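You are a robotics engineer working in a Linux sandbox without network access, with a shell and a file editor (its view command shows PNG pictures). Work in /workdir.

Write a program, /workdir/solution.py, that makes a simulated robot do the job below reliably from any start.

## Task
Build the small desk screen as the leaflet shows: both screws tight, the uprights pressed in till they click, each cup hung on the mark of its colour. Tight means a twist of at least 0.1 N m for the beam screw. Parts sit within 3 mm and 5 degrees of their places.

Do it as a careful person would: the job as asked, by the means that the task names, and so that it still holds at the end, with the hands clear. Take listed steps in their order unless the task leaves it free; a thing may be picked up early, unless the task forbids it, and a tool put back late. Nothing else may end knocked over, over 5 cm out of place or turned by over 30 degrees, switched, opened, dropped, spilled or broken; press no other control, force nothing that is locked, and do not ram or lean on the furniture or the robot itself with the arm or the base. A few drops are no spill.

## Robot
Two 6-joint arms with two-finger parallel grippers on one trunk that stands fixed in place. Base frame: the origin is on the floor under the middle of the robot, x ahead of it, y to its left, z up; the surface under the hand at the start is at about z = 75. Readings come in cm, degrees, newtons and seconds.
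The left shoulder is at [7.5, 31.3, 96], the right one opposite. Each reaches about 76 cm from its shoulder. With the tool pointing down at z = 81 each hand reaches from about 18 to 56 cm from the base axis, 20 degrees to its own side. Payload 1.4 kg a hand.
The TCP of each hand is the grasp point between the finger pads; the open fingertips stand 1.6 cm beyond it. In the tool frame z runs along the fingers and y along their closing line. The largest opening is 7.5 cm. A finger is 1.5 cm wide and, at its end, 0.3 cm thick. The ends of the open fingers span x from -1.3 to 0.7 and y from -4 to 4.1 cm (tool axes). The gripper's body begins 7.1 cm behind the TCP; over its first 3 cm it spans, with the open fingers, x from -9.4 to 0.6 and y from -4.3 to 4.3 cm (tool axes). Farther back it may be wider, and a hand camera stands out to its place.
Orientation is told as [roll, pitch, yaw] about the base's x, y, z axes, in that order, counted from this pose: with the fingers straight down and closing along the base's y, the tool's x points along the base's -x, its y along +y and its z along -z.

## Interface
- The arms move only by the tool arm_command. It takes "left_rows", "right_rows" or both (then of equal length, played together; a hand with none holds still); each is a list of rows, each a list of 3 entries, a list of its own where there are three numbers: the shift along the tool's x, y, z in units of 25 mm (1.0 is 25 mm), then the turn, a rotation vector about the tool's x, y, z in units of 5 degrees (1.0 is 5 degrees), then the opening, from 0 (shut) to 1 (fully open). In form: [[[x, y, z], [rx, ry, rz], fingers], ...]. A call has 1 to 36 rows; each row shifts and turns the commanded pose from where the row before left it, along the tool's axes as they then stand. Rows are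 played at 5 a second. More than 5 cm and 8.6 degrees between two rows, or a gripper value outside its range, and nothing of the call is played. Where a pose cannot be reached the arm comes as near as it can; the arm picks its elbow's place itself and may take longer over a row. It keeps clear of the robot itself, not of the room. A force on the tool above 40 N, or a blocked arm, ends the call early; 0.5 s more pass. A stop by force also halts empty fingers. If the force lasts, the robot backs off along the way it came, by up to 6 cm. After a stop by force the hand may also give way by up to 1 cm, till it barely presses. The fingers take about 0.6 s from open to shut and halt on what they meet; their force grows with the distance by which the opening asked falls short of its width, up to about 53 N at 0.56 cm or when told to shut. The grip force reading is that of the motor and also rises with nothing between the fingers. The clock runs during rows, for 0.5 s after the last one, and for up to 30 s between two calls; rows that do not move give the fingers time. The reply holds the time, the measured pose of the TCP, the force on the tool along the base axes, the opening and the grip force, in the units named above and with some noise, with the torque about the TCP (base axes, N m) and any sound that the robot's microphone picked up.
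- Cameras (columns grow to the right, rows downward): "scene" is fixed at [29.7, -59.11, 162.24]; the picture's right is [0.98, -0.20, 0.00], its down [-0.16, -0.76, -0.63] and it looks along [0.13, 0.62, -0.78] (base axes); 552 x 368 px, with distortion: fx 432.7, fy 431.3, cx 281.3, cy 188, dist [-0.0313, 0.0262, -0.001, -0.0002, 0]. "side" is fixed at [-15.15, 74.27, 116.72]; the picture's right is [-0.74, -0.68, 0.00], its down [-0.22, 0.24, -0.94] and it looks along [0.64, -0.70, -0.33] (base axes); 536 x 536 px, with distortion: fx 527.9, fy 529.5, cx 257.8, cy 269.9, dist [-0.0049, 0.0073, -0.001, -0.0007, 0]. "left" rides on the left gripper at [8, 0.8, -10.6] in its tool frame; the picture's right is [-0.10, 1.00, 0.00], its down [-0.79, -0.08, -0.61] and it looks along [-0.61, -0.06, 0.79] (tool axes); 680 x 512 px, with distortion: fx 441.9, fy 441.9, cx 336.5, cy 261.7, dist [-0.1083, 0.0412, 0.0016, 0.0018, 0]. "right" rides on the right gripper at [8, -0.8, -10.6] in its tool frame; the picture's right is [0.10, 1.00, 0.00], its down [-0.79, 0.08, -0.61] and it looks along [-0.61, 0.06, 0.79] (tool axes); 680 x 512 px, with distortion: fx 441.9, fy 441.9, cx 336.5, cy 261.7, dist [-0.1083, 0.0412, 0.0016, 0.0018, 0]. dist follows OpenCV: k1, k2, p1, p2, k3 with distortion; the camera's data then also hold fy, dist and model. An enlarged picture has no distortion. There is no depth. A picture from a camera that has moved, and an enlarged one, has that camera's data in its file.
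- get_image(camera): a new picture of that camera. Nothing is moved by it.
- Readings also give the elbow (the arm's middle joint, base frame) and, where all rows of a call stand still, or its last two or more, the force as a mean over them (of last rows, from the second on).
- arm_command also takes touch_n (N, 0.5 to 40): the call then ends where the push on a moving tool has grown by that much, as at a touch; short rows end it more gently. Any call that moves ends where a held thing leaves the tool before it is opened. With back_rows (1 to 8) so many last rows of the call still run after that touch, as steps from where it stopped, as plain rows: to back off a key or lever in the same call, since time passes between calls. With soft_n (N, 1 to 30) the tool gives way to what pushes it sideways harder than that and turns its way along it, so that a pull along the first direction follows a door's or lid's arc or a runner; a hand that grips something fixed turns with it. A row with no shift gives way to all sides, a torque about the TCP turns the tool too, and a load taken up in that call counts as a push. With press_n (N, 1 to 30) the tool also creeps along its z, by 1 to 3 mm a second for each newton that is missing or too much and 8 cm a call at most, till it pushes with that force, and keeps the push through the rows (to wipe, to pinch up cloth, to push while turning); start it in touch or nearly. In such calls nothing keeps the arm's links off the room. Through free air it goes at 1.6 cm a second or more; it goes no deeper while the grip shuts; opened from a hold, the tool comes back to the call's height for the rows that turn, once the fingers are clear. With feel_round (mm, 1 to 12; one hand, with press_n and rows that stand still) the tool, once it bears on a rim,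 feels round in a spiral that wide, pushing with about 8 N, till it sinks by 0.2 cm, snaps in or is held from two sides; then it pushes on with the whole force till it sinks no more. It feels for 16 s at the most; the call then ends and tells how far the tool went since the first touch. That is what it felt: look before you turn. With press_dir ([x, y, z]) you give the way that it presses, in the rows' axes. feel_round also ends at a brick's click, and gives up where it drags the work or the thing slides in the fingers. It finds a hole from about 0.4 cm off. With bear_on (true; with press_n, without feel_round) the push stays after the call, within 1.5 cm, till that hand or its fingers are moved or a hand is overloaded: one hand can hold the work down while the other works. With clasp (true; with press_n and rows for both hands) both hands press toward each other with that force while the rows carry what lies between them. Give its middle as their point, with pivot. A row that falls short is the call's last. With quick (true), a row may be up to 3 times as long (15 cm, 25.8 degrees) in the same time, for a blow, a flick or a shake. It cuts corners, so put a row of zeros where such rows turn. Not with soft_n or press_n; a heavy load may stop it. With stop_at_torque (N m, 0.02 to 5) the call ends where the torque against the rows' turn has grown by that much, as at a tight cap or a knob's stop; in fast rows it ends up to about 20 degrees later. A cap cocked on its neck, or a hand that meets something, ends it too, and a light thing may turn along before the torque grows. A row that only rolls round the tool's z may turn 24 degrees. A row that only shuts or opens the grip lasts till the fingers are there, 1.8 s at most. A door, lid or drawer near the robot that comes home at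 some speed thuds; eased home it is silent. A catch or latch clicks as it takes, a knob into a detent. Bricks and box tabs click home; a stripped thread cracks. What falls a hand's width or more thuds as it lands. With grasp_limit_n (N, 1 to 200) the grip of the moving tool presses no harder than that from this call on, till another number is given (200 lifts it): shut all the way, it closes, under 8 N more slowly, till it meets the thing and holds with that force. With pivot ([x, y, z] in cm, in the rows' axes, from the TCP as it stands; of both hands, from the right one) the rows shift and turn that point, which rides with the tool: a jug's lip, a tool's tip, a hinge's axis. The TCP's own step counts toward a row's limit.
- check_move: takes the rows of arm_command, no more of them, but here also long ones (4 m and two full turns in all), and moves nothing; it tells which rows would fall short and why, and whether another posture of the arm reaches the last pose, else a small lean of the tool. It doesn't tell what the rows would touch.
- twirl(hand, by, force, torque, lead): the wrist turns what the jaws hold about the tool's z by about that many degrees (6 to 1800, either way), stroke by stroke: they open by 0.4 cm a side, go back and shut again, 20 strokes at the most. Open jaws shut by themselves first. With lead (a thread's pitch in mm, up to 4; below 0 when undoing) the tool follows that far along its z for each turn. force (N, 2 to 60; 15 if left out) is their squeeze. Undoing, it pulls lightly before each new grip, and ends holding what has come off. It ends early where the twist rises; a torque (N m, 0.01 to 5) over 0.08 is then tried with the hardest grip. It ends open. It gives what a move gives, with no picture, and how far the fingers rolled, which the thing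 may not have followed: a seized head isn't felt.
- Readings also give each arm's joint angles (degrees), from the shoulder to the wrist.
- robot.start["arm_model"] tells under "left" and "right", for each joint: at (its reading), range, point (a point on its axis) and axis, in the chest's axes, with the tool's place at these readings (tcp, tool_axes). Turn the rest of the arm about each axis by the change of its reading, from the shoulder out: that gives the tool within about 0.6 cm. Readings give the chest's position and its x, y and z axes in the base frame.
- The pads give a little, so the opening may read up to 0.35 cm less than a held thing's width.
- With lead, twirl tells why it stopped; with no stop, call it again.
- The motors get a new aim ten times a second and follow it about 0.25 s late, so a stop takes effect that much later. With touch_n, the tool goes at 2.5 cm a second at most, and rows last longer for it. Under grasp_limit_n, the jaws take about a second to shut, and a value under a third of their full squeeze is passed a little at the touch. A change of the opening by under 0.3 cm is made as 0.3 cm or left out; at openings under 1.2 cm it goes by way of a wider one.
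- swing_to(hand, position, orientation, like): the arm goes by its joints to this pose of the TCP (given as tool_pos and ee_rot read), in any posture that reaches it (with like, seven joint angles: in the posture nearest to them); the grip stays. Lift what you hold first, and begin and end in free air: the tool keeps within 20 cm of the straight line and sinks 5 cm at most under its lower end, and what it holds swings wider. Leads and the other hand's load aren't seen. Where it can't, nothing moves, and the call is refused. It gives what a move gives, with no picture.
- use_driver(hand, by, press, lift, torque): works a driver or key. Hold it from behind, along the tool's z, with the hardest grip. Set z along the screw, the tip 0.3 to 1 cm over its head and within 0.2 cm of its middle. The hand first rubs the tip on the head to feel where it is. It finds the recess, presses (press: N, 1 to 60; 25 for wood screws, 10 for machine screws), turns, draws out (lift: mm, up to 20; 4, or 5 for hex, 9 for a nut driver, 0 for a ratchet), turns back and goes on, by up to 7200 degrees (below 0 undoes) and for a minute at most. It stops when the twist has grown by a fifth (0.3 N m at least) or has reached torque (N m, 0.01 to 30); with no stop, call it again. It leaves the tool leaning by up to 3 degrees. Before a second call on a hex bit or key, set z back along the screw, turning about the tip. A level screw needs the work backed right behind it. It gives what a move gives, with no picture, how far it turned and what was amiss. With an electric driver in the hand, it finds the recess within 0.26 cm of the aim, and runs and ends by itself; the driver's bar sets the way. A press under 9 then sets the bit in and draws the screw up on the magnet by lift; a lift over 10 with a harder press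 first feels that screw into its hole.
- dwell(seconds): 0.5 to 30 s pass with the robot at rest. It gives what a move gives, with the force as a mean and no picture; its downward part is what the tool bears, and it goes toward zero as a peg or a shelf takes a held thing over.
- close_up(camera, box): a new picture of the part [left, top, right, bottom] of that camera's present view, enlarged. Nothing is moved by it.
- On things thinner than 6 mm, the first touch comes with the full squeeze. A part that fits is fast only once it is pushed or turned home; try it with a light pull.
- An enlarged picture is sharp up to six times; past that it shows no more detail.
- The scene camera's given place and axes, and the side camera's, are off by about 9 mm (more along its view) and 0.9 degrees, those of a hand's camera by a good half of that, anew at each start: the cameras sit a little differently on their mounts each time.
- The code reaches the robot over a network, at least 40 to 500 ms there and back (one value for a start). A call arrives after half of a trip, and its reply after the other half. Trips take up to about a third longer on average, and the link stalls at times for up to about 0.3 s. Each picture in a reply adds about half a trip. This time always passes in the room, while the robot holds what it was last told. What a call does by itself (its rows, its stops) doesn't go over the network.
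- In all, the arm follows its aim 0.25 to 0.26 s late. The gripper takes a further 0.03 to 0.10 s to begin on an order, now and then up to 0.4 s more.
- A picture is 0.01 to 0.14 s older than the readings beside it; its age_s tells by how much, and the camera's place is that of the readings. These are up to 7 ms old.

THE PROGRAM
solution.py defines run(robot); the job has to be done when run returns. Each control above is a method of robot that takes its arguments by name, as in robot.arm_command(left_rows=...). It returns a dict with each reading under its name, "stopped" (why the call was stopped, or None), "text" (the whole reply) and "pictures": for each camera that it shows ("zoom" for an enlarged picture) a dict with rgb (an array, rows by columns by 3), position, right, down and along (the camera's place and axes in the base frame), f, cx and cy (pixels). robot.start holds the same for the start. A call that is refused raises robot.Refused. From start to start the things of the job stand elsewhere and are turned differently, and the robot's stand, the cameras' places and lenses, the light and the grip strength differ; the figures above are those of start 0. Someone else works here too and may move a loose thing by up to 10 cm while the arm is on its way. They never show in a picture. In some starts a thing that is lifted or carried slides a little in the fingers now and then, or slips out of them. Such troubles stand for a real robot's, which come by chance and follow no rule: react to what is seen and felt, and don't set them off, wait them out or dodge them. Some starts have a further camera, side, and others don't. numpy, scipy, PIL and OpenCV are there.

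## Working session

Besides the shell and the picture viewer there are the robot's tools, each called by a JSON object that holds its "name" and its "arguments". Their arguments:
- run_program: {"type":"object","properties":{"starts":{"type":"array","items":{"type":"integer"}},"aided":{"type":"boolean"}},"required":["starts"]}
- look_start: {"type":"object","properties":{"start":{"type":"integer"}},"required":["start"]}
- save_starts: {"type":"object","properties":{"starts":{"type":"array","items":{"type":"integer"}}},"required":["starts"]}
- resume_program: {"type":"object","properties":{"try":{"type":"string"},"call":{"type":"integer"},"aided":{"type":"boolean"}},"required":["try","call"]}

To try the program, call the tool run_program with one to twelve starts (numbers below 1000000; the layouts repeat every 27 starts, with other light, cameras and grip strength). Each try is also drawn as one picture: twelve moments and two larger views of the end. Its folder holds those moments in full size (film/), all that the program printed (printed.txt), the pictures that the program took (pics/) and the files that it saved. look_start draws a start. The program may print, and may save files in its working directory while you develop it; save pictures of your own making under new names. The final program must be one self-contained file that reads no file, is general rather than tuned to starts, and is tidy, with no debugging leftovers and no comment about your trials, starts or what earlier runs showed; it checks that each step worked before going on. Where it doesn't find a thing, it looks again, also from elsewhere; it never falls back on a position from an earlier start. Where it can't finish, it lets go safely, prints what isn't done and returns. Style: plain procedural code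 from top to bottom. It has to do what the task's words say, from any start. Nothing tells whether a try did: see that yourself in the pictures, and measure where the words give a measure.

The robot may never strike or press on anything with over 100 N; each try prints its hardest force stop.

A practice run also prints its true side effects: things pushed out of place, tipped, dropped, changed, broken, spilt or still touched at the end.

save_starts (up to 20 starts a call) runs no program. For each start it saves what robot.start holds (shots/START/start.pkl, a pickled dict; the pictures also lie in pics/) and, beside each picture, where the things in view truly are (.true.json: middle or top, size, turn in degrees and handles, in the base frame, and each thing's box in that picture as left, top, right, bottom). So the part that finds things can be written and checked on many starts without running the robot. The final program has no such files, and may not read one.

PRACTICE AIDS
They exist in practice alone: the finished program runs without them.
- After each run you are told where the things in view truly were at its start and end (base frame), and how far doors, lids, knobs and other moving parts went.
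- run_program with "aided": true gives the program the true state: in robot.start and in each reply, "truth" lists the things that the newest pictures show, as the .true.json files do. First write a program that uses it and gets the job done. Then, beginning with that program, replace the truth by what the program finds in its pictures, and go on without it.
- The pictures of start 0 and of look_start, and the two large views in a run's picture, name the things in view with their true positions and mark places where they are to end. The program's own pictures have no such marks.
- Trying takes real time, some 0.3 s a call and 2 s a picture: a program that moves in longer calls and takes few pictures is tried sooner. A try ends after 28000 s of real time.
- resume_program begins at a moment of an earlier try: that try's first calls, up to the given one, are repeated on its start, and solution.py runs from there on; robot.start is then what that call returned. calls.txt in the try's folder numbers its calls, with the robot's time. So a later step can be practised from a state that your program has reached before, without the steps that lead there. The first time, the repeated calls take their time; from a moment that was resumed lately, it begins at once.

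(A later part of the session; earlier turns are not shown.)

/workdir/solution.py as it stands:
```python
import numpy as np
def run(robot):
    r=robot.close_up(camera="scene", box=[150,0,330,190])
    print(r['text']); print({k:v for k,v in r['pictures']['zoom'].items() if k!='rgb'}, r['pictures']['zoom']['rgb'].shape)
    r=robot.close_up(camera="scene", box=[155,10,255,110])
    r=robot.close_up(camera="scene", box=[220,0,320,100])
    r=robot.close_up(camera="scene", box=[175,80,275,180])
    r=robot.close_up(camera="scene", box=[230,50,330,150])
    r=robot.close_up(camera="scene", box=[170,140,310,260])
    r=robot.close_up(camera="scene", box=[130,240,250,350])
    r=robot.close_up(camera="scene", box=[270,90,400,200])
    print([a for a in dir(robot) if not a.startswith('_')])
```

View /tmp/g.png

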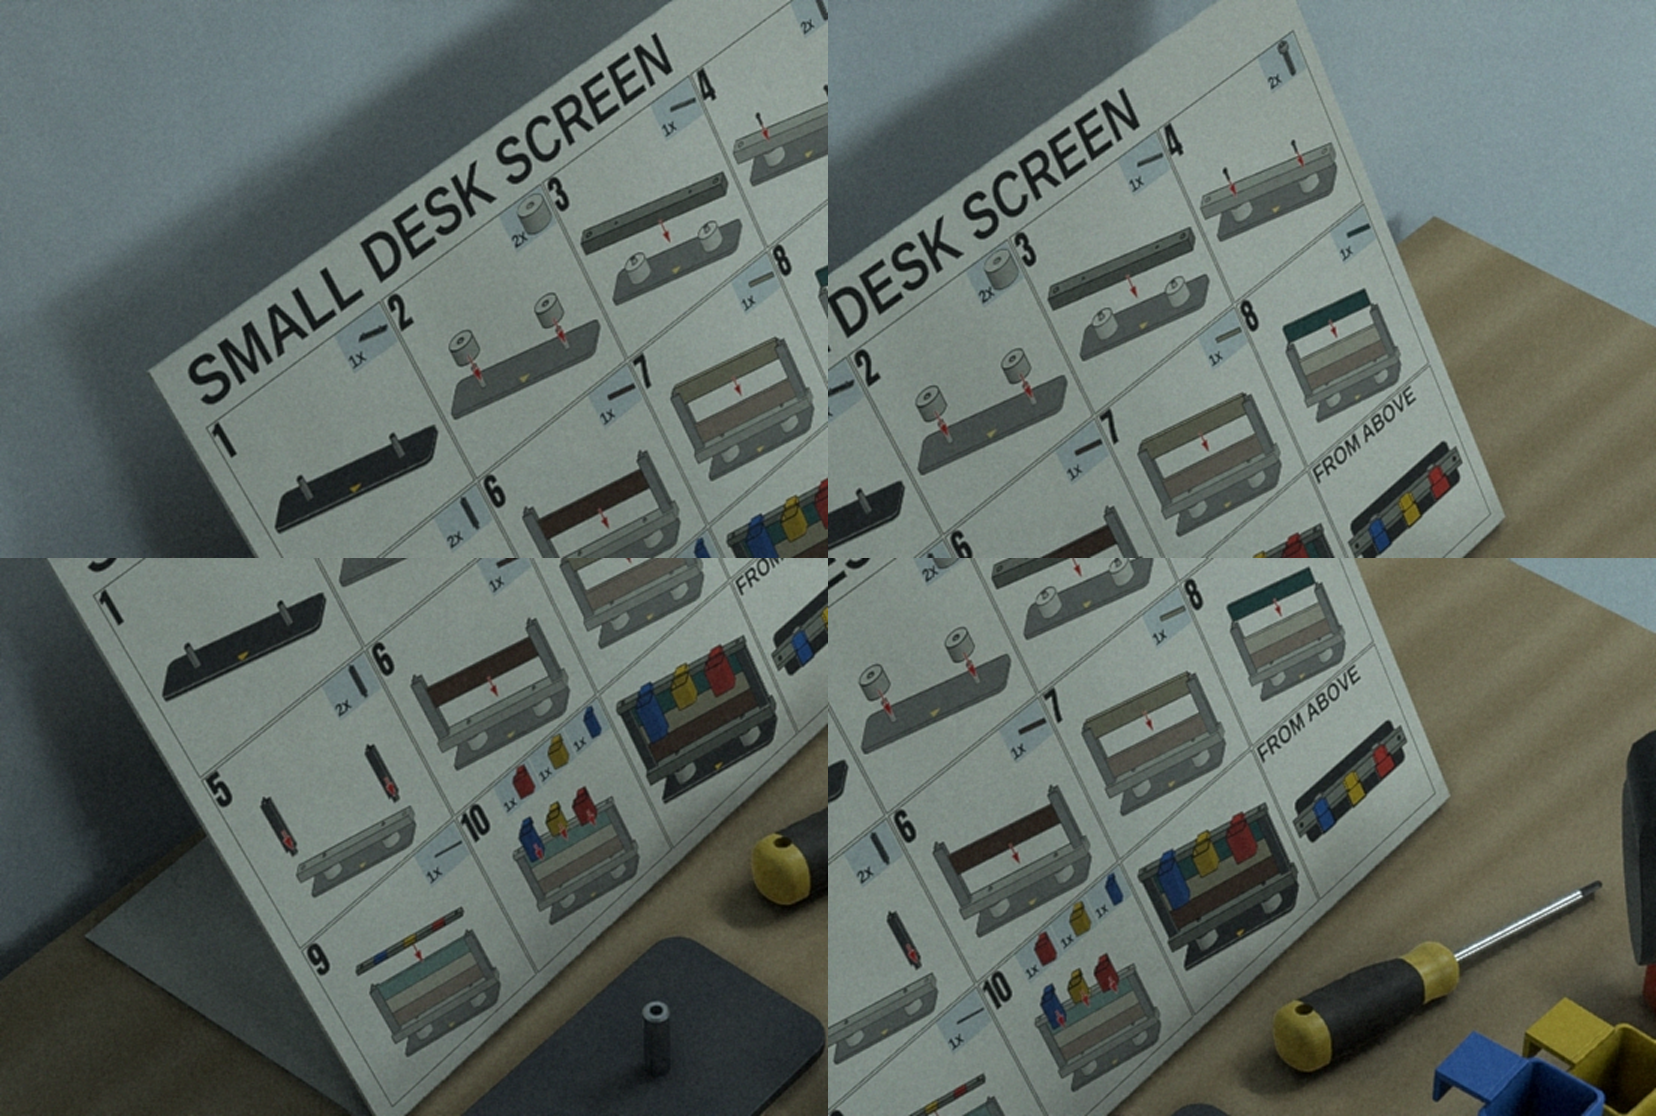

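View /tmp/g2.png

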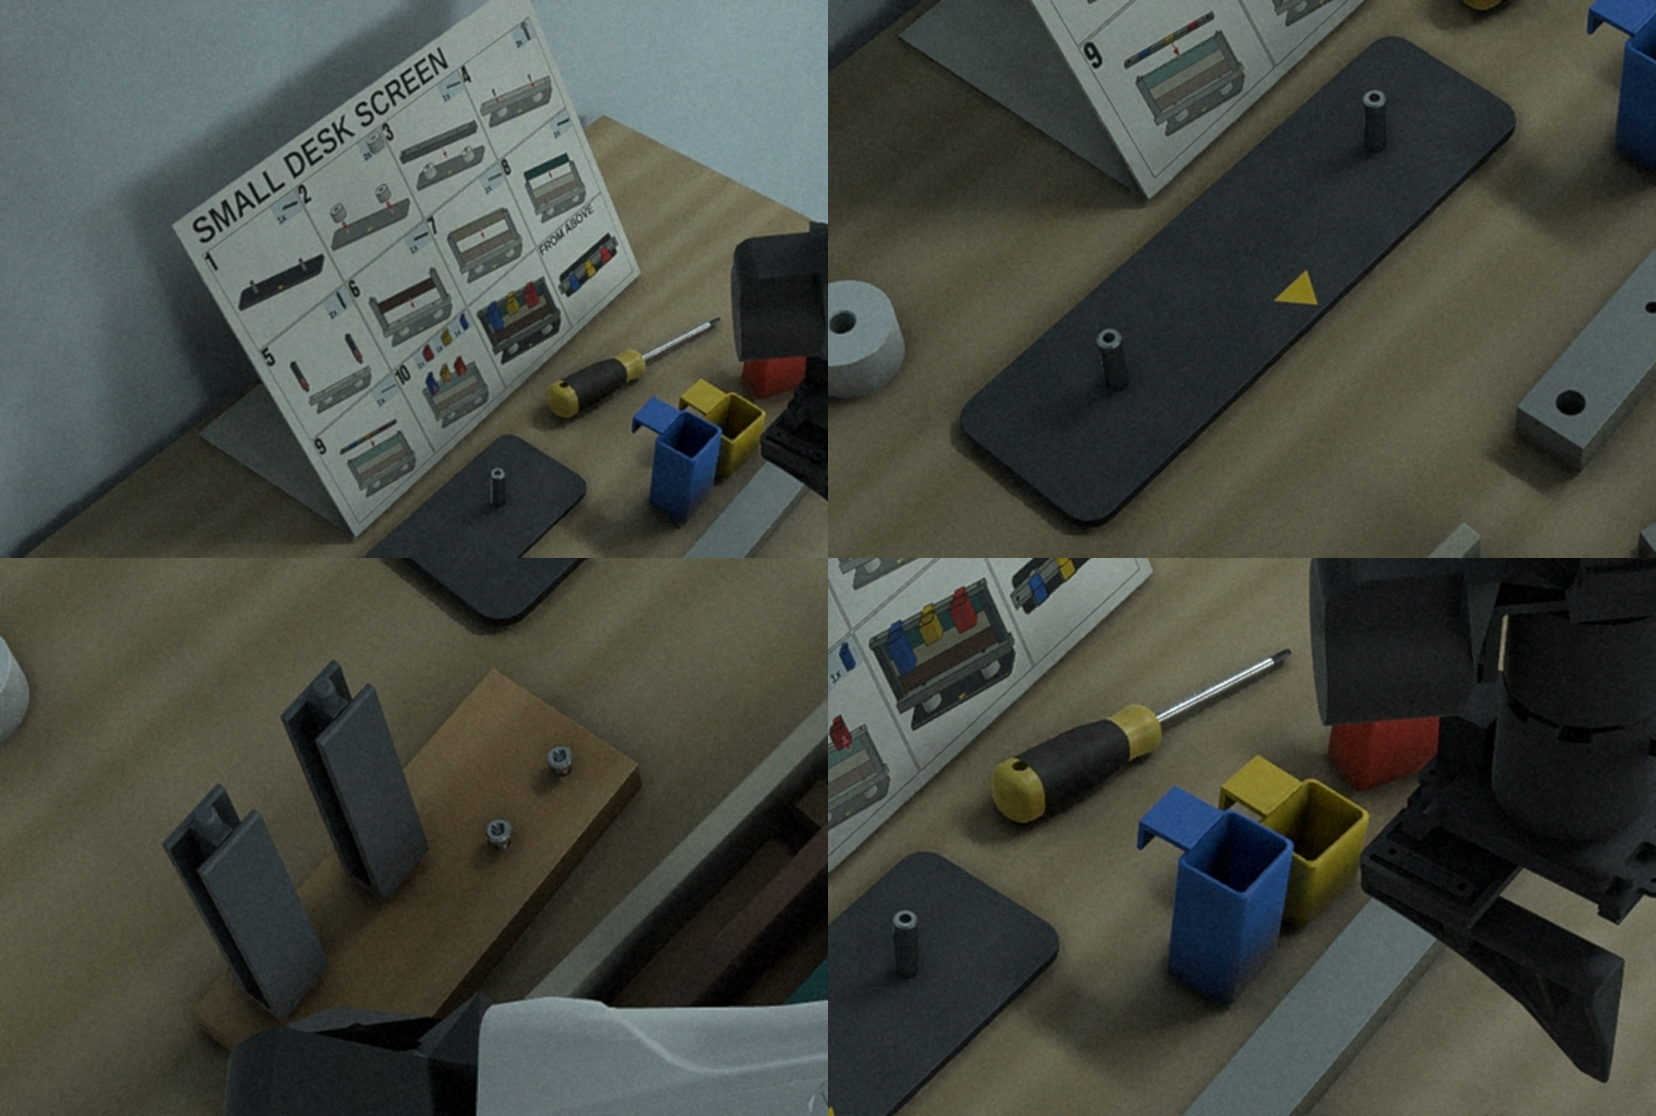

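```bash
mkdir -p /workdir/dev && cd /workdir/dev && cat > kin0.py <<'EOF'
import numpy as np, pickle
from scipy.spatial.transform import Rotation as Rot
def load(i): return pickle.load(open(f'/workdir/shots/{i}/start.pkl','rb'))
def fk(m,q):
    T=np.eye(4)
    for i in range(7):
        a=np.array(m['axis'][i]); 
        if not a.any(): continue
        a=a/np.linalg.norm(a); p=np.array(m['point'][i])
        R=Rot.from_rotvec(a*np.radians(q[i]-m['at'][i])).as_matrix()
        A=np.eye(4);A[:3,:3]=R;A[:3,3]=p-R@p
        T=T@A
    E=np.eye(4);E[:3,:3]=np.array(m['tool_axes']).T;E[:3,3]=m['tcp']
    return T@E
def canon(m):
    q=[0,0,0,90,90,90,0]
    T=np.eye(4);out=[]
    for i in range(7):
        a=np.array(m['axis'][i]); 
        if not a.any(): continue
        a=a/np.linalg.norm(a); p=np.array(m['point'][i])
        out.append((T[:3,:3]@a,T[:3,:3]@p+T[:3,3]))
        R=Rot.from_rotvec(a*np.radians(q[i]-m['at'][i])).as_matrix()
        A=np.eye(4);A[:3,:3]=R;A[:3,3]=p-R@p
        T=T@A
    return out,fk(m,q)
if __name__=='__main__':
    np.set_printoptions(precision=3,suppress=True)
    for s in (0,5,16):
      for h in ('left','right'):
        m=load(s)['arm_model'][h]
        o,E=canon(m)
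        print(s,h)
        for a,p in o: print('  ',a,p)
        print(E[:3])
EOF
python3 kin0.py; which gcc g++ cc; python3 -c "import matplotlib; print('mpl')"; pip list 2>/dev/null | head -40
```

```text
0 left
   [ 0.  0. -1.] [ 6.   30.   -4.09]
   [-0.  1.  0.] [ 7.998 30.003  0.   ]
   [-0.  1.  0.] [ 7.999 30.002 26.399]
   [-0.  1. -0.] [32.494 30.001 32.406]
   [1. 0. 0.] [36.443 30.001 24.999]
   [-0.  0.  1.] [32.497 29.999 21.476]
[[-1.     0.     0.    28.101]
 [-0.     1.    -0.    30.   ]
 [ 0.    -0.    -1.     8.37 ]]
0 right
   [0. 0. 1.] [  6.   -30.    -4.09]
   [-0.  1.  0.] [  7.995 -29.999  -0.   ]
   [-0.  1. -0.] [  8.003 -29.996  26.405]
   [-0.  1. -0.] [ 32.502 -29.998  32.4  ]
   [-1. -0.  0.] [ 36.447 -30.002  24.995]
   [-0. -0. -1.] [ 32.496 -30.003  21.47 ]
[[ -1.      0.     -0.     28.102]
 [  0.      1.     -0.    -30.002]
 [  0.     -0.     -1.      8.373]]
5 left
   [ 0.  0. -1.] [ 6.   30.   -4.09]
   [0. 1. 0.] [ 7.999 30.003  0.   ]
   [0. 1. 0.] [ 8.    29.996 26.401]
   [ 0.  1. -0.] [32.495 29.999 32.4  ]
   [ 1. -0.  0.] [36.455 29.999 24.997]
   [-0. -0.  1.] [32.495 30.    21.469]
[[-1.     0.     0.    28.094]
 [ 0.     1.     0.    30.003]
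 [-0.     0.    -1.     8.371]]
5 right
   [0. 0. 1.] [  6.   -30.    -4.09]
   [0. 1. 0.] [  8.    -29.995   0.   ]
   [ 0.  1. -0.] [  7.996 -29.995  26.401]
   [ 0.  1. -0.] [ 32.492 -29.998  32.4  ]
   [-1. -0. -0.] [ 36.448 -30.002  24.995]
   [ 0. -0. -1.] [ 32.499 -29.998  21.47 ]
[[ -1.     -0.      0.     28.101]
 [ -0.      1.     -0.    -30.   ]
 [ -0.     -0.     -1.      8.372]]
16 left
   [ 0.  0. -1.] [ 6.   30.   -4.09]
   [-0.  1.  0.] [ 8.003 29.999  0.   ]
   [-0.  1. -0.] [ 8.002 30.    26.401]
   [-0.  1. -0.] [32.497 29.994 32.398]
   [ 1. -0. -0.] [36.455 29.999 24.999]
   [0. 0. 1.] [32.499 29.999 21.468]
[[-1.     0.    -0.    28.099]
 [ 0.     1.    -0.    30.001]
 [ 0.     0.    -1.     8.364]]
16 right
   [0. 0. 1.] [  6.   -30.    -4.09]
   [-0.  1.  0.] [  7.995 -29.998   0.   ]
   [-0.  1.  0.] [  8.001 -30.001  26.398]
   [-0.  1.  0.] [ 32.499 -29.996  32.405]
   [-1. -0. -0.] [ 36.452 -29.999  25.007]
   [ 0.  0. -1.] [ 32.497 -29.996  21.475]
[[ -1.      0.      0.     28.104]
 [  0.      1.      0.    -29.994]
 [ -0.     -0.     -1.      8.371]]which: no gcc in (/usr/local/sbin:/usr/local/bin:/usr/sbin:/usr/bin:/sbin:/bin)
which: no g++ in (/usr/local/sbin:/usr/local/bin:/usr/sbin:/usr/bin:/sbin:/bin)
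which: no cc in (/usr/local/sbin:/usr/local/bin:/usr/sbin:/usr/bin:/sbin:/bin)
Traceback (most recent call last):
  File "<string>", line 1, in <module>
    import matplotlib; print('mpl')
    ^^^^^^^^^^^^^^^^^
ModuleNotFoundError: No module named 'matplotlib'
```

```bash
cd /workdir/dev && cat > base0.py <<'EOF'
import numpy as np, pickle, time
import cv2
from scipy.spatial.transform import Rotation as Rot
np.set_printoptions(precision=2,suppress=True,linewidth=160)
DOWN=np.diag([-1.,1.,-1.])
SIDE={'left':1,'right':-1}
def rotm(v): return cv2.Rodrigues(np.asarray(v,float))[0]
def rotv(R): return Rot.from_matrix(R).as_rotvec()
def Rx(d): return rotm([np.radians(d),0,0])
def Ry(d): return rotm([0,np.radians(d),0])
def Rz(d): return rotm([0,0,np.radians(d)])
def pose(R=None,p=(0,0,0)):
    T=np.eye(4)
    if R is not None: T[:3,:3]=R
    T[:3,3]=p
    return T
def inv(T): return pose(T[:3,:3].T,-T[:3,:3].T@T[:3,3])
def rpy2R(a): return Rz(a[2])@Ry(a[1])@Rx(a[0])@DOWN
def R2rpy(R): return Rot.from_matrix(R@DOWN).as_euler('xyz',degrees=True)
def read_pose(r,h): return pose(rpy2R(r[h+'_ee_rot']),r[h+'_tool_pos'])
def canon(h,q):
    s=SIDE[h]
    return np.array([-s*q[0],q[1],q[3],q[4],s*(q[5]-90),s*q[6]])
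def fk(h,a):
    T=pose(Rz(a[0]),[6,30*SIDE[h],96])@pose(Ry(a[1]),[2,0,0])@pose(Ry(a[2]-90),[0,0,26.4])@pose(Ry(a[3]-90),[24.5,0,6])@pose(Rx(a[4]),[0,0,-7.4])@pose(Rz(a[5]))@pose(DOWN,[-4.4,0,-16.63])
    return T
def ik(h,T):
    R=T[:3,:3];z=R[:,2]
    w=T[:3,3]-16.63*z-4.4*R[:,0]-[6,30*SIDE[h],96]
    a1=np.degrees(np.arctan2(w[1],w[0]))
    B=Rz(-a1); w=B@w; z=B@z
    a5=np.degrees(np.arcsin(np.clip(z[1],-1,1)))
    pitch=np.arctan2(-z[0],-z[2])
    r=w[0]-2+7.4*np.sin(pitch); zz=w[2]+7.4*np.cos(pitch)
    d=np.hypot(r,zz); L1=26.4;L2=np.hypot(24.5,6)
    c=(d*d-L1*L1-L2*L2)/(2*L1*L2)
    e=np.arccos(np.clip(c,-1,1))
    a2=np.degrees(np.arctan2(r,zz)-np.arctan2(L2*np.sin(e),L1+L2*np.cos(e)))
    a3=np.degrees(e+np.arctan2(6,24.5))
    a4=np.degrees(pitch)+180-a2-a3
    M=(Rz(a1)@Ry(np.degrees(pitch))@Rx(a5)).T@R@DOWN
    a6=np.degrees(np.arctan2(M[1,0],M[0,0]))
    a=np.array([a1,a2,a3,a4,a5,a6])
    margin=min(88-abs(a4),88-abs(a5),118-abs(a6),175-a3,118-a2,a2+88,(L1+L2-d)*4)
    return a,margin
EOF
cat > t.py <<'EOF'
from base0 import *
for s in (0,5,16):
    d=pickle.load(open(f'/workdir/shots/{s}/start.pkl','rb'))
    for h in SIDE:
        a=canon(h,d[h+'_joint angles']); T=read_pose(d,h)
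        E=inv(T)@fk(h,a)
        print(a,ik(h,T),E[:3,3],np.degrees(rotv(E[:3,:3])))
# reach maps
def reach(h,R,z,az):
    ok=[r for r in range(10,80) if ik(h,pose(R,[6+r*np.cos(np.radians(az)),30*SIDE[h]+r*np.sin(np.radians(az)),z]))[1]>3]
    return (min(ok),max(ok)) if ok else None
for z in (77,81.5,88,95,100,105,112):
    print('z',z,[ (t,reach('left',Ry(-t)@DOWN,z,0)) for t in (0,15,30,45,60)])
    print('    yaw90',[ (t,reach('left',Ry(-t)@Rz(90)@DOWN,z,0)) for t in (0,15,30,45,60)])
    print('    yaw112',[ (t,reach('left',Ry(-t)@Rz(108)@DOWN,z,0)) for t in (0,15,30,45,60)])
EOF
python3 t.py
cat base0.py > ../solution.py; cat >> ../solution.py <<'EOF'
def show(tag,r,h):
    print(tag,r['time'],r[h+'_tool_pos'],r[h+'_ee_rot'],r[h+'_ft_force'],r[h+'_ft_torque'],r[h+'_opening'],r['stopped'],list(r['pictures']))
def run(robot):
    h='left'
    show('start',robot.start,h)
    Z=[[0,0,0],[0,0,0],1]
    t=time.time()
    for i in range(3):
        r=robot.arm_command(left_rows=[Z]*2); show('zero',r,h); print(time.time()-t)
    print(r['text']); print(r.keys())
    for ax in range(3):
        for sg in (1,-1):
            for i in range(6):
                v=[0,0,0];v[ax]=sg*0.08
                r=robot.arm_command(left_rows=[[v,[0,0,0],1]]); show(f'step{ax}{sg}',r,h)
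    print(time.time()-t)
    for sg in (1,-1):
        for i in range(5):
            r=robot.arm_command(left_rows=[[[0,0,0],[0,0,0.2*sg],1]]); show(f'roll{sg}',r,h)
    r=robot.arm_command(left_rows=[[[-1,0,0],[0,0,0],1]]*5); show('fw',r,h)
    r=robot.dwell(seconds=1); show('dwell',r,h); print(r['text'])
    r=robot.arm_command(left_rows=[Z]*2); show('zero',r,h)
    r=robot.swing_to(hand=h,position=[40,10,100],orientation=[0,-20,-30]); show('swing',r,h); print(r['text'])
    r=robot.arm_command(left_rows=[Z]*2); show('zero',r,h)
    r=robot.arm_command(left_rows=[Z]*2); show('zero',r,h)
    r=robot.check_move(left_rows=[[[-20,0,0],[0,0,0],1]]); print(r['text'],r.keys())
    print(time.time()-t)
    r=robot.get_image(camera='left'); print(r['text'],r.keys())
    print(time.time()-t)
    r=robot.close_up(camera='left',box=[200,100,400,250]); print(r['text'],r.keys(),{k:v for k,v in r['pictures']['zoom'].items() if k!='rgb'})
    print(time.time()-t)
EOF
```

```text
[ 41.3   4.7  91.   84.5   0.7 -40.7] (array([ 41.27,   4.74,  90.92,  84.53,   0.69, -40.67]), np.float64(3.469228370462986)) [0.03 0.   0.01] [-0.    0.01 -0.  ]
[-24.9   6.2  93.3  81.2  -0.   24.4] (array([-24.92,   6.2 ,  93.32,  81.15,   0.03,  24.42]), np.float64(6.8465652441171585)) [ 0.01  0.01 -0.01] [ 0.01  0.04 -0.  ]
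[ 40.9   3.2  92.7  83.6   0.7 -40.5] (array([ 40.84,   3.19,  92.76,  83.61,   0.67, -40.45]), np.float64(4.385375279083618)) [ 0.    0.04 -0.02] [-0.06 -0.03 -0.  ]
[ 33.2  19.1  81.7  78.8  -0.2 -32.6] (array([ 33.21,  19.13,  81.68,  78.85,  -0.22, -32.61]), np.float64(9.148538646389355)) [-0.01  0.01 -0.01] [-0.05 -0.04  0.  ]
[-14.4  11.   92.3  76.4   0.3  14.1] (array([-14.43,  11.02,  92.31,  76.43,   0.27,  14.03]), np.float64(11.573016187086893)) [-0.02  0.01 -0.01] [-0.02 -0.06 -0.1 ]
[ 42.9  14.2  88.4  77.3  -0.8 -42.3] (array([ 42.89,  14.16,  88.47,  77.26,  -0.77, -42.39]), np.float64(10.737755344505459)) [-0.01 -0.   -0.01] [ 0.02 -0.01 -0.1 ]
z 77 [(0, (10, 48)), (15, (13, 54)), (30, (20, 60)), (45, (26, 66)), (60, (31, 71))]
    yaw90 [(0, (10, 52)), (15, (17, 58)), (30, (23, 64)), (45, (28, 69)), (60, (10, 73))]
    yaw112 [(0, (11, 53)), (15, (18, 60)), (30, (25, 65)), (45, (29, 70)), (60, (10, 73))]
z 81.5 [(0, (10, 47)), (15, (10, 53)), (30, (16, 60)), (45, (24, 66)), (60, (31, 71))]
    yaw90 [(0, (10, 51)), (15, (11, 58)), (30, (21, 64)), (45, (28, 69)), (60, (10, 73))]
    yaw112 [(0, (10, 53)), (15, (14, 59)), (30, (23, 65)), (45, (30, 70)), (60, (10, 74))]
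z 88 [(0, (10, 45)), (15, (10, 52)), (30, (10, 58)), (45, (13, 65)), (60, (27, 70))]
    yaw90 [(0, (10, 50)), (15, (10, 56)), (30, (10, 63)), (45, (10, 68)), (60, (10, 73))]
    yaw112 [(0, (10, 51)), (15, (10, 58)), (30, (10, 64)), (45, (10, 70)), (60, (10, 74))]
z 95 [(0, (10, 40)), (15, (10, 49)), (30, (10, 56)), (45, (10, 63)), (60, (17, 69))]
    yaw90 [(0, (10, 44)), (15, (10, 53)), (30, (10, 60)), (45, (12, 67)), (60, (14, 72))]
    yaw112 [(0, (10, 46)), (15, (10, 55)), (30, (11, 62)), (45, (13, 68)), (60, (15, 73))]
z 100 [(0, (12, 33)), (15, (10, 46)), (30, (10, 53)), (45, (10, 60)), (60, (13, 67))]
    yaw90 [(0, (16, 37)), (15, (11, 50)), (30, (11, 58)), (45, (13, 65)), (60, (15, 70))]
    yaw112 [(0, (18, 38)), (15, (12, 52)), (30, (12, 59)), (45, (14, 66)), (60, (16, 71))]
z 105 [(0, None), (15, (15, 39)), (30, (10, 49)), (45, (10, 57)), (60, (13, 65))]
    yaw90 [(0, None), (15, (17, 45)), (30, (13, 55)), (45, (14, 62)), (60, (16, 68))]
    yaw112 [(0, None), (15, (18, 47)), (30, (14, 56)), (45, (15, 64)), (60, (16, 70))]
z 112 [(0, None), (15, None), (30, (18, 42)), (45, (10, 51)), (60, (13, 60))]
    yaw90 [(0, None), (15, None), (30, (19, 48)), (45, (16, 57)), (60, (16, 65))]
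    yaw112 [(0, None), (15, None), (30, (19, 50)), (45, (16, 59)), (60, (17, 66))]
```

{"name": "run_program", "arguments": {"starts": [0], "aided": true}}

```text
start 0: the program ran to its end; ended at 47 s after 58 calls; force stops 0; side effects: none; picture: runs/003_start0/film.png
truly, at the start (base frame, cm): screen foot middle [61.5, 7.0, 77.4], turned -90.0 degrees; round spacer middle [72.6, 31.4, 76.5], turned -164.0 degrees; round spacer middle [63.0, 36.4, 76.5], turned -167.0 degrees; short beam middle [42.4, -13.1, 76.2], turned -84.0 degrees; felt slat middle [34.7, 29.9, 77.8], turned -92.0 degrees; felt slat middle [38.5, 29.8, 77.8], turned -92.0 degrees; felt slat middle [30.9, 30.0, 77.8], turned -92.0 degrees; top rail middle [33.5, -12.7, 75.7], turned -92.0 degrees; pen cup middle [53.1, -14.9, 79.4], turned -84.0 degrees; clip cup middle [52.9, -22.1, 77.7], turned -92.0 degrees; note cup middle [52.6, -33.1, 78.4], turned -83.0 degrees; beam screw middle [49.5, 32.5, 77.2], turned 172.0 degrees; grooved upright middle [53.8, 41.5, 84.5], turned -98.0 degrees; beam screw middle [49.0, 28.5, 77.2], turned 172.0 degrees; grooved upright middle [53.0, 35.5, 84.5], turned -98.0 degrees; slat rest middle [34.7, 29.9, 76.0], turned -92.0 degrees
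truly, at the end (base frame, cm): screen foot middle [61.5, 7.0, 77.4], turned -90.0 degrees; round spacer middle [72.6, 31.4, 76.5], turned -164.0 degrees; round spacer middle [63.0, 36.4, 76.5], turned -167.0 degrees; short beam middle [42.4, -13.1, 76.2], turned -84.0 degrees; felt slat middle [34.7, 29.9, 77.8], turned -92.0 degrees; felt slat middle [38.5, 29.8, 77.8], turned -92.0 degrees; felt slat middle [30.9, 30.0, 77.8], turned -92.0 degrees; top rail middle [33.5, -12.7, 75.7], turned -92.0 degrees; pen cup middle [53.1, -14.9, 79.4], turned -84.0 degrees; clip cup middle [52.9, -22.1, 77.7], turned -92.0 degrees; note cup middle [52.6, -33.1, 78.4], turned -83.0 degrees; beam screw middle [49.5, 32.5, 77.2], turned 172.0 degrees; grooved upright middle [53.8, 41.5, 84.5], turned -98.0 degrees; beam screw middle [49.0, 28.5, 77.2], turned 172.0 degrees; grooved upright middle [53.0, 35.5, 84.5], turned -98.0 degrees; slat rest middle [34.7, 29.9, 76.0], turned -92.0 degrees
6, 0.1, 0.1]
left_ft_force: [-5.1, -0.7, -2.7]
left_mean force: [-4.58, -1.88, -2.78]
left_ft_torque: [0.01, -0.04, -0.04]
left_opening: 7.51
left_finger_force: 0.1
left_joint angles: [-32.2, 21.2, 0.0, 71.1, 87.4, 90.5, -32.1]
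left_elbow: [15.79, 36.19, 120.6]
right_tool_pos: [28.56, -42.48, 100.13]
right_ee_rot: [0.3, 0.6, -0.5]
right_ft_force: [-0.5, -0.9, 0.1]
right_mean force: [0.09, 0.01, -0.17]
right_ft_torque: [0.0, 0.02, 0.01]
right_opening: 7.51
right_finger_force: 0.1
right_joint angles: [-24.9, 6.2, 0.0, 93.3, 81.2, 90.0, -24.4]
right_elbow: [10.43, -31.99, 122.22]
chest position: [-0.02, -0.0, 96.0]
chest axes: [[1.0, 0.0, 0.0], [0.0, 1.0, 0.0], [0.0, 0.0, 1.0]]
zero 43.0 [32.31, 49.54, 101.56] [0.6, 0.1, 0.1] [-4.5, -2.0, -2.4] [0.01, -0.04, -0.04] 7.51 None []
swing 44.8 [39.84, 10.15, 99.46] [0.3, -17.9, -32.1] [3.8, -1.9, 2.5] [0.05, 0.04, -0.05] 7.51 None []
time: 44.8
left_tool_pos: [39.84, 10.15, 99.46]
left_ee_rot: [0.3, -17.9, -32.1]
left_ft_force: [3.8, -1.9, 2.5]
left_ft_torque: [0.05, 0.04, -0.05]
left_opening: 7.51
left_finger_force: 0.0
left_joint angles: [30.5, 19.8, 0.0, 77.4, 64.8, 89.8, -1.5]
left_elbow: [15.4, 24.4, 120.8]
right_tool_pos: [28.54, -42.5, 100.13]
right_ee_rot: [0.3, 0.6, -0.5]
right_ft_force: [0.0, 0.1, -0.5]
right_ft_torque: [0.01, 0.04, 0.03]
right_opening: 7.51
right_finger_force: 0.0
right_joint angles: [-24.9, 6.2, 0.0, 93.3, 81.2, 90.0, -24.4]
right_elbow: [10.43, -31.99, 122.22]
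chest position: [-0.02, -0.0, 96.0]
chest axes: [[1.0, -0.0001, 0.0], [0.0001, 1.0, 0.0], [0.0, 0.0, 1.0]]
zero 45.8 [40.0, 9.89, 99.42] [-0.1, -18.5, -30.8] [5.3, -2.5, 3.0] [0.01, 0.07, -0.05] 7.51 None []
zero 46.8 [40.0, 9.9, 99.42] [-0.1, -18.6, -30.8] [4.1, -2.8, 1.8] [0.01, 0.04, -0.03] 7.51 None []
left hand would fall short: row 1 (row 1: joint 4 at its end (1 is at the shoulder); short by 41.7 cm and 0.0 degrees; no clear posture reaches the last pose from here) dict_keys(['stopped', 'text', 'left hand would fall short', 'truth', 'pictures'])
30.017496824264526
taken dict_keys(['stopped', 'text', 'taken', 'truth', 'pictures'])
30.870336294174194
3.32 times; it has an f, cx and cy of its own dict_keys(['stopped', 'text', '3.32 times; it has an f, cx and cy of its own', 'truth', 'pictures']) {'position': array([ 30.94,  16.16, 106.96]), 'right': array([0.59, 0.81, 0.03]), 'down': array([ 0.44, -0.35,  0.83]), 'along': array([ 0.68, -0.48, -0.56]), 'f': 1467.0, 'cx': 465.8, 'cy': 551.9, 'age_s': 0.034}
31.496695518493652
```

```bash
cd /workdir; ls runs; cat runs/003*/printed.txt | cut -c1-220
```

```text
002_start7
003_start0
start 0.0 [23.32, 49.28, 101.88] [0.4, 0.6, 0.6] [0.6, 0.7, -0.2] [0.0, -0.01, -0.01] 7.51 None ['scene', 'right', 'left', 'side']
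zero 1.0 [23.33, 49.28, 101.88] [0.4, 0.6, 0.5] [-0.8, -0.6, -0.9] [0.0, 0.0, -0.01] 7.51 None []
0.6051626205444336
zero 2.0 [23.33, 49.28, 101.88] [0.4, 0.6, 0.5] [-0.2, 0.2, -0.2] [0.0, -0.03, -0.01] 7.51 None []
1.2281711101531982
zero 3.0 [23.33, 49.28, 101.88] [0.4, 0.6, 0.5] [-0.3, 0.6, 0.4] [0.04, 0.0, 0.01] 7.51 None []
1.8396992683410645
time: 3.0
left_tool_pos: [23.33, 49.28, 101.88]
left_ee_rot: [0.4, 0.6, 0.5]
left_ft_force: [-0.3, 0.6, 0.4]
left_mean force: [-0.13, -0.07, 0.13]
left_ft_torque: [0.04, 0.0, 0.01]
left_opening: 7.51
left_finger_force: 0.0
left_joint angles: [-41.2, 4.7, 0.0, 91.0, 84.5, 90.7, -40.7]
left_elbow: [9.11, 32.69, 122.28]
right_tool_pos: [28.56, -42.48, 100.13]
right_ee_rot: [0.3, 0.6, -0.5]
right_ft_force: [0.0, -0.1, 0.7]
right_mean force: [0.02, 0.2, 0.0]
right_ft_torque: [-0.02, 0.01, -0.02]
right_opening: 7.51
right_finger_force: 0.0
right_joint angles: [-24.9, 6.2, 0.0, 93.3, 81.2, 90.0, -24.4]
right_elbow: [10.43, -31.99, 122.22]
left joints allow a turn about the tool's z of: [70.0, -170.0]
chest position: [-0.02, -0.0, 96.0]
chest axes: [[1.0, 0.0, 0.0], [0.0, 1.0, 0.0], [0.0, 0.0, 1.0]]
dict_keys(['stopped', 'text', 'time', 'left_tool_pos', 'left_ee_rot', 'left_ft_force', 'left_mean force', 'left_ft_torque', 'left_opening', 'left_finger_force', 'left_joint angles', 'left_elbow', 'right_tool_pos', 'right
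step01 3.8 [23.28, 49.32, 101.89] [0.4, 0.6, 0.6] [1.5, 0.3, 0.2] [-0.02, -0.01, 0.01] 7.51 None []
step01 4.6 [23.25, 49.35, 101.89] [0.4, 0.6, 0.7] [2.5, 0.2, 2.8] [-0.01, -0.01, 0.06] 7.51 None []
step01 5.3 [23.13, 49.37, 101.82] [0.4, 0.7, 0.8] [3.5, 1.6, 1.7] [0.02, -0.02, 0.05] 7.51 None []
step01 6.2 [22.93, 49.32, 101.67] [0.1, 1.0, 0.8] [2.5, 2.0, 1.0] [-0.03, 0.01, 0.01] 7.51 None []
step01 7.0 [22.69, 49.41, 101.73] [0.1, 1.0, 0.8] [3.9, 1.9, 1.8] [-0.03, 0.02, 0.06] 7.51 None []
step01 7.8 [22.53, 49.39, 101.77] [0.2, 0.9, 0.8] [3.7, 2.1, 1.0] [0.0, 0.0, 0.03] 7.51 None []
step0-1 8.5 [22.48, 49.31, 101.72] [0.1, 1.0, 0.7] [2.8, 1.1, 0.6] [0.0, 0.01, 0.04] 7.51 None []
step0-1 9.3 [22.5, 49.29, 101.72] [0.1, 1.0, 0.7] [0.0, -0.5, 0.1] [0.01, -0.02, 0.03] 7.51 None []
step0-1 10.1 [22.55, 49.24, 101.7] [0.1, 1.0, 0.6] [-0.3, -0.2, -1.3] [0.01, 0.0, -0.01] 7.51 None []
step0-1 10.9 [22.59, 49.21, 101.69] [0.1, 1.0, 0.5] [-1.5, 0.2, -0.6] [-0.02, 0.0, -0.04] 7.51 None []
step0-1 11.7 [22.61, 49.23, 101.68] [0.1, 1.0, 0.4] [-2.5, -0.6, -2.3] [-0.01, 0.04, -0.07] 7.51 None []
step0-1 12.5 [22.7, 49.13, 101.69] [0.1, 1.0, 0.3] [-3.6, -1.2, -1.3] [0.02, 0.0, -0.04] 7.51 None []
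step11 13.2 [22.81, 49.26, 101.75] [0.2, 0.8, 0.4] [-2.9, -3.1, -2.7] [0.01, 0.01, -0.03] 7.51 None []
step11 14.0 [22.96, 49.42, 101.8] [0.3, 0.7, 0.4] [-3.1, -2.2, -2.5] [-0.03, 0.03, 0.0] 7.51 None []
step11 14.8 [23.0, 49.56, 101.77] [0.3, 0.8, 0.6] [-2.8, -3.0, -3.3] [0.01, -0.01, -0.01] 7.51 None []
step11 15.6 [23.05, 49.66, 101.73] [0.3, 0.8, 0.6] [-2.5, -3.3, -3.2] [0.01, -0.03, 0.01] 7.51 None []
step11 16.4 [23.09, 49.79, 101.84] [0.4, 0.7, 0.7] [-2.4, -3.6, -2.5] [0.03, -0.01, 0.04] 7.51 None []
step11 17.1 [23.14, 50.03, 101.83] [0.4, 0.6, 0.8] [-2.7, -2.9, -1.3] [-0.01, -0.01, 0.04] 7.51 None []
step1-1 17.9 [23.15, 50.04, 101.84] [0.4, 0.6, 0.7] [-1.9, -2.4, -1.5] [0.03, 0.0, 0.02] 7.51 None []
step1-1 18.7 [23.17, 49.97, 101.84] [0.4, 0.6, 0.6] [-2.4, -1.8, -2.3] [-0.01, -0.02, -0.01] 7.51 None []
step1-1 19.5 [23.21, 49.96, 101.85] [0.5, 0.6, 0.5] [-0.3, 0.0, 0.1] [0.01, -0.01, 0.01] 7.51 None []
step1-1 20.3 [23.22, 49.91, 101.85] [0.5, 0.6, 0.5] [-0.4, 0.5, 0.4] [0.0, -0.01, -0.01] 7.51 None []
step1-1 21.1 [23.32, 49.8, 101.84] [0.4, 0.6, 0.3] [0.3, 1.6, 1.1] [0.0, -0.02, -0.05] 7.51 None []
step1-1 21.9 [23.37, 49.76, 101.84] [0.4, 0.6, 0.3] [0.5, 2.5, 1.5] [0.01, 0.0, -0.04] 7.51 None []
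step21 22.6 [23.3, 49.68, 101.72] [0.2, 0.8, 0.3] [1.3, 2.4, 2.0] [0.01, 0.04, -0.03] 7.51 None []
step21 23.4 [23.19, 49.53, 101.48] [-0.1, 1.2, 0.3] [2.9, 3.2, 2.5] [-0.02, 0.05, -0.03] 7.51 None []
step21 24.2 [23.21, 49.53, 101.23] [-0.1, 1.2, 0.3] [1.9, 2.3, 1.7] [0.01, 0.04, -0.06] 7.51 None []
step21 25.0 [23.23, 49.51, 101.05] [-0.1, 1.2, 0.3] [2.0, 3.5, 1.8] [0.01, 0.06, -0.04] 7.51 None []
step21 25.8 [23.19, 49.5, 100.79] [-0.2, 1.3, 0.3] [2.2, 2.9, 1.9] [-0.03, 0.05, -0.05] 7.51 None []
step21 26.6 [23.28, 49.56, 100.76] [-0.1, 1.1, 0.4] [2.4, 3.0, 2.0] [-0.02, 0.0, -0.05] 7.51 None []
step2-1 27.4 [23.27, 49.53, 100.71] [-0.1, 1.2, 0.4] [2.2, 3.0, 2.5] [-0.01, 0.0, -0.05] 7.51 None []
step2-1 28.1 [23.25, 49.51, 100.72] [-0.1, 1.2, 0.4] [0.9, 3.1, 1.7] [0.0, 0.01, -0.02] 7.51 None []
step2-1 28.9 [23.25, 49.49, 100.71] [-0.2, 1.3, 0.4] [0.7, 1.7, -0.4] [0.03, -0.04, -0.04] 7.51 None []
step2-1 29.7 [23.22, 49.46, 100.73] [-0.3, 1.4, 0.4] [-0.4, -0.2, -2.1] [0.05, -0.01, -0.07] 7.51 None []
step2-1 30.5 [23.21, 49.44, 100.95] [-0.2, 1.3, 0.4] [-2.7, 0.4, -1.3] [0.06, -0.03, -0.06] 7.51 None []
step2-1 31.3 [23.16, 49.39, 101.06] [-0.3, 1.4, 0.4] [-1.2, -0.7, -1.8] [0.04, -0.04, -0.05] 7.51 None []
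19.806198596954346
roll1 32.1 [23.16, 49.37, 101.17] [-0.3, 1.5, 0.3] [-1.5, -0.7, -2.3] [0.07, -0.05, 0.01] 7.51 None []
roll1 32.8 [23.21, 49.33, 101.18] [-0.3, 1.5, -0.1] [-0.6, 0.6, -1.8] [-0.02, -0.06, 0.03] 7.51 None []
roll1 33.6 [23.24, 49.36, 101.2] [-0.3, 1.4, -1.0] [0.0, 0.7, -1.7] [0.07, -0.07, 0.05] 7.51 None []
roll1 34.4 [23.28, 49.41, 101.2] [-0.3, 1.4, -2.1] [-1.4, 1.7, -0.5] [0.04, -0.02, 0.03] 7.51 None []
roll1 35.2 [23.35, 49.43, 101.22] [-0.3, 1.4, -3.0] [0.6, 1.6, -1.4] [0.03, 0.02, 0.0] 7.51 None []
roll-1 36.0 [23.36, 49.45, 101.23] [-0.3, 1.3, -3.1] [1.1, 2.0, -0.7] [-0.03, -0.06, 0.01] 7.51 None []
roll-1 36.8 [23.32, 49.42, 101.23] [-0.4, 1.4, -3.0] [-0.4, -0.5, -2.1] [0.05, -0.01, -0.04] 7.51 None []
roll-1 37.6 [23.32, 49.35, 101.25] [-0.3, 1.4, -2.3] [0.6, 0.6, -1.4] [0.03, -0.02, -0.07] 7.51 None []
roll-1 38.3 [23.3, 49.32, 101.26] [-0.3, 1.4, -1.3] [0.0, 0.1, -1.3] [0.02, -0.01, -0.02] 7.51 None []
roll-1 39.1 [23.32, 49.22, 101.25] [-0.2, 1.4, -0.5] [-0.6, 0.1, -1.4] [0.02, -0.02, -0.07] 7.51 None []
fw 40.5 [32.47, 49.67, 101.5] [0.8, -0.3, -0.3] [-3.8, -3.4, -2.8] [0.03, -0.02, -0.01] 7.51 None []
dwell 42.1 [32.3, 49.54, 101.56] [0.6, 0.1, 0.1] [-5.1, -0.7, -2.7] [0.01, -0.04, -0.04] 7.51 None []
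time: 42.1
left_tool_pos: [32.3, 49.54, 101.56]
left_ee_rot: [0.6, 0.1, 0.1]
left_ft_force: [-5.1, -0.7, -2.7]
left_mean force: [-4.58, -1.88, -2.78]
left_ft_torque: [0.01, -0.04, -0.04]
left_opening: 7.51
left_finger_force: 0.1
left_joint angles: [-32.2, 21.2, 0.0, 71.1, 87.4, 90.5, -32.1]
left_elbow: [15.79, 36.19, 120.6]
right_tool_pos: [28.56, -42.48, 100.13]
right_ee_rot: [0.3, 0.6, -0.5]
right_ft_force: [-0.5, -0.9, 0.1]
right_mean force: [0.09, 0.01, -0.17]
right_ft_torque: [0.0, 0.02, 0.01]
right_opening: 7.51
right_finger_force: 0.1
right_joint angles: [-24.9, 6.2, 0.0, 93.3, 81.2, 90.0, -24.4]
right_elbow: [10.43, -31.99, 122.22]
chest position: [-0.02, -0.0, 96.0]
chest axes: [[1.0, 0.0, 0.0], [0.0, 1.0, 0.0], [0.0, 0.0, 1.0]]
zero 43.0 [32.31, 49.54, 101.56] [0.6, 0.1, 0.1] [-4.5, -2.0, -2.4] [0.01, -0.04, -0.04] 7.51 None []
swing 44.8 [39.84, 10.15, 99.46] [0.3, -17.9, -32.1] [3.8, -1.9, 2.5] [0.05, 0.04, -0.05] 7.51 None []
time: 44.8
left_tool_pos: [39.84, 10.15, 99.46]
left_ee_rot: [0.3, -17.9, -32.1]
left_ft_force: [3.8, -1.9, 2.5]
left_ft_torque: [0.05, 0.04, -0.05]
left_opening: 7.51
left_finger_force: 0.0
left_joint angles: [30.5, 19.8, 0.0, 77.4, 64.8, 89.8, -1.5]
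left_elbow: [15.4, 24.4, 120.8]
right_tool_pos: [28.54, -42.5, 100.13]
right_ee_rot: [0.3, 0.6, -0.5]
right_ft_force: [0.0, 0.1, -0.5]
right_ft_torque: [0.01, 0.04, 0.03]
right_opening: 7.51
right_finger_force: 0.0
right_joint angles: [-24.9, 6.2, 0.0, 93.3, 81.2, 90.0, -24.4]
right_elbow: [10.43, -31.99, 122.22]
chest position: [-0.02, -0.0, 96.0]
chest axes: [[1.0, -0.0001, 0.0], [0.0001, 1.0, 0.0], [0.0, 0.0, 1.0]]
zero 45.8 [40.0, 9.89, 99.42] [-0.1, -18.5, -30.8] [5.3, -2.5, 3.0] [0.01, 0.07, -0.05] 7.51 None []
zero 46.8 [40.0, 9.9, 99.42] [-0.1, -18.6, -30.8] [4.1, -2.8, 1.8] [0.01, 0.04, -0.03] 7.51 None []
left hand would fall short: row 1 (row 1: joint 4 at its end (1 is at the shoulder); short by 41.7 cm and 0.0 degrees; no clear posture reaches the last pose from here) dict_keys(['stopped', 'text', 'left hand would fall
30.017496824264526
taken dict_keys(['stopped', 'text', 'taken', 'truth', 'pictures'])
30.870336294174194
3.32 times; it has an f, cx and cy of its own dict_keys(['stopped', 'text', '3.32 times; it has an f, cx and cy of its own', 'truth', 'pictures']) {'position': array([ 30.94,  16.16, 106.96]), 'right': array([0.59, 0.81,
31.496695518493652
```

```bash
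cd /workdir/dev && cat >> base0.py <<'EOF'
def cam_mount(h):
    s=SIDE[h]
    al=np.array([-0.6086,-0.0609*s,0.7911]); al/=np.linalg.norm(al)
    ri=np.array([-0.0995*s,0.995,0]); ri-=al*(ri@al); ri/=np.linalg.norm(ri)
    return pose(np.c_[ri,np.cross(al,ri),al],[8,0.8*s,-10.6])
def cam_pose(p): return pose(np.c_[p['right'],p['down'],p['along']],p['position'])
EOF
cat > t.py <<'EOF'
from base0 import *
np.set_printoptions(precision=4)
for h in SIDE:
    Ms=[]
    for s in range(20):
        d=pickle.load(open(f'/workdir/shots/{s}/start.pkl','rb'))
        Ms.append(inv(read_pose(d,h))@cam_pose(d['pictures'][h]))
    print(np.mean(Ms,0)[:3],np.std(Ms,0)[:3].max(0)); print(cam_mount(h)[:3])
EOF
python3 t.py
cat base0.py > ../solution.py; cat >> ../solution.py <<'EOF'
LOG=[]
def pic(robot,r,h,box=None):
    g=robot.get_image(camera=h) if box is None else robot.close_up(camera=h,box=box)
    p=list(g['pictures'].values())[0]
    LOG.append(dict(cam=h,box=box,pic={k:v for k,v in p.items() if k!='rgb'},read={k:v for k,v in r.items() if k not in('pictures','truth')},truth=g.get('truth')))
def go(robot,h,p,rpy,g=None):
    T=pose(rpy2R(rpy),p); a,m=ik(h,T)
    if m<1: print('skip',h,p,rpy,m); return None
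    try: r=robot.swing_to(hand=h,position=list(map(float,p)),orientation=list(map(float,rpy)))
    except robot.Refused as e: print('refused',h,p,rpy,e); return None
    r=robot.dwell(seconds=0.5)
    print(len(LOG)+1,h,p,rpy,r[h+'_tool_pos'],r[h+'_ee_rot'],canon(h,r[h+'_joint angles'])-a)
    pic(robot,r,h); return r
def run(robot):
    r=robot.start
    for o in (0.5,0.15,0,1):
        r=robot.arm_command(left_rows=[[[0,0,0],[0,0,0],o]]*4,right_rows=[[[0,0,0],[0,0,0],o]]*4)
        print(r['left_opening'],r['right_opening'],r['left_finger_force'])
        pic(robot,r,'left');pic(robot,r,'right')
    for h in ('left','right'):
        s=SIDE[h]
        for p,rpy in [([30,30*s,102],[0,-5,0]),([40,30*s,104],[0,-20,0]),([38,15*s,100],[0,-5,-20*s]),([45,10*s,104],[0,-20,-30*s]),([35,0,100],[0,-5,0]),([45,0,100],[0,-20,0]),
                      ([52,8*s,100],[0,-35,-15*s]),([42,20*s,100],[0,-8,-90*s]),([48,22*s,100],[25*s,-20,-90*s]),([45,25*s,100],[-20*s,-20,-60*s]),([35,10*s,100],[-20*s,0,-90*s]),([42,5*s,98],[-30*s,-10,-60*s]),
                      ([40,25*s,100],[0,-10,60*s]),([45,30*s,100],[10*s,-20,70*s]),([28,20*s,96],[0,15,-20*s]),([28,35*s,100],[0,0,-40*s]),([25,45*s,100],[0,0,0])]:
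            go(robot,h,p,rpy)
    pickle.dump(LOG,open('log.pkl','wb'))
EOF
```

```text
[[ -0.0976  -0.7869  -0.6093   7.9529]
 [  0.9952  -0.0772  -0.0598   0.775 ]
 [ -0.      -0.6123   0.7906 -10.6191]] [0.0012 0.0011 0.001  0.0387]
[[ -0.0995  -0.7872  -0.6086   8.    ]
 [  0.995   -0.0787  -0.0609   0.8   ]
 [  0.      -0.6117   0.7911 -10.6   ]]
[[  0.0975  -0.787   -0.6092   7.9588]
 [  0.9952   0.0771   0.0597  -0.7899]
 [ -0.      -0.6121   0.7908 -10.6394]] [0.001  0.0011 0.0008 0.0766]
[[  0.0995  -0.7872  -0.6086   8.    ]
 [  0.995    0.0787   0.0609  -0.8   ]
 [ -0.      -0.6117   0.7911 -10.6   ]]
```

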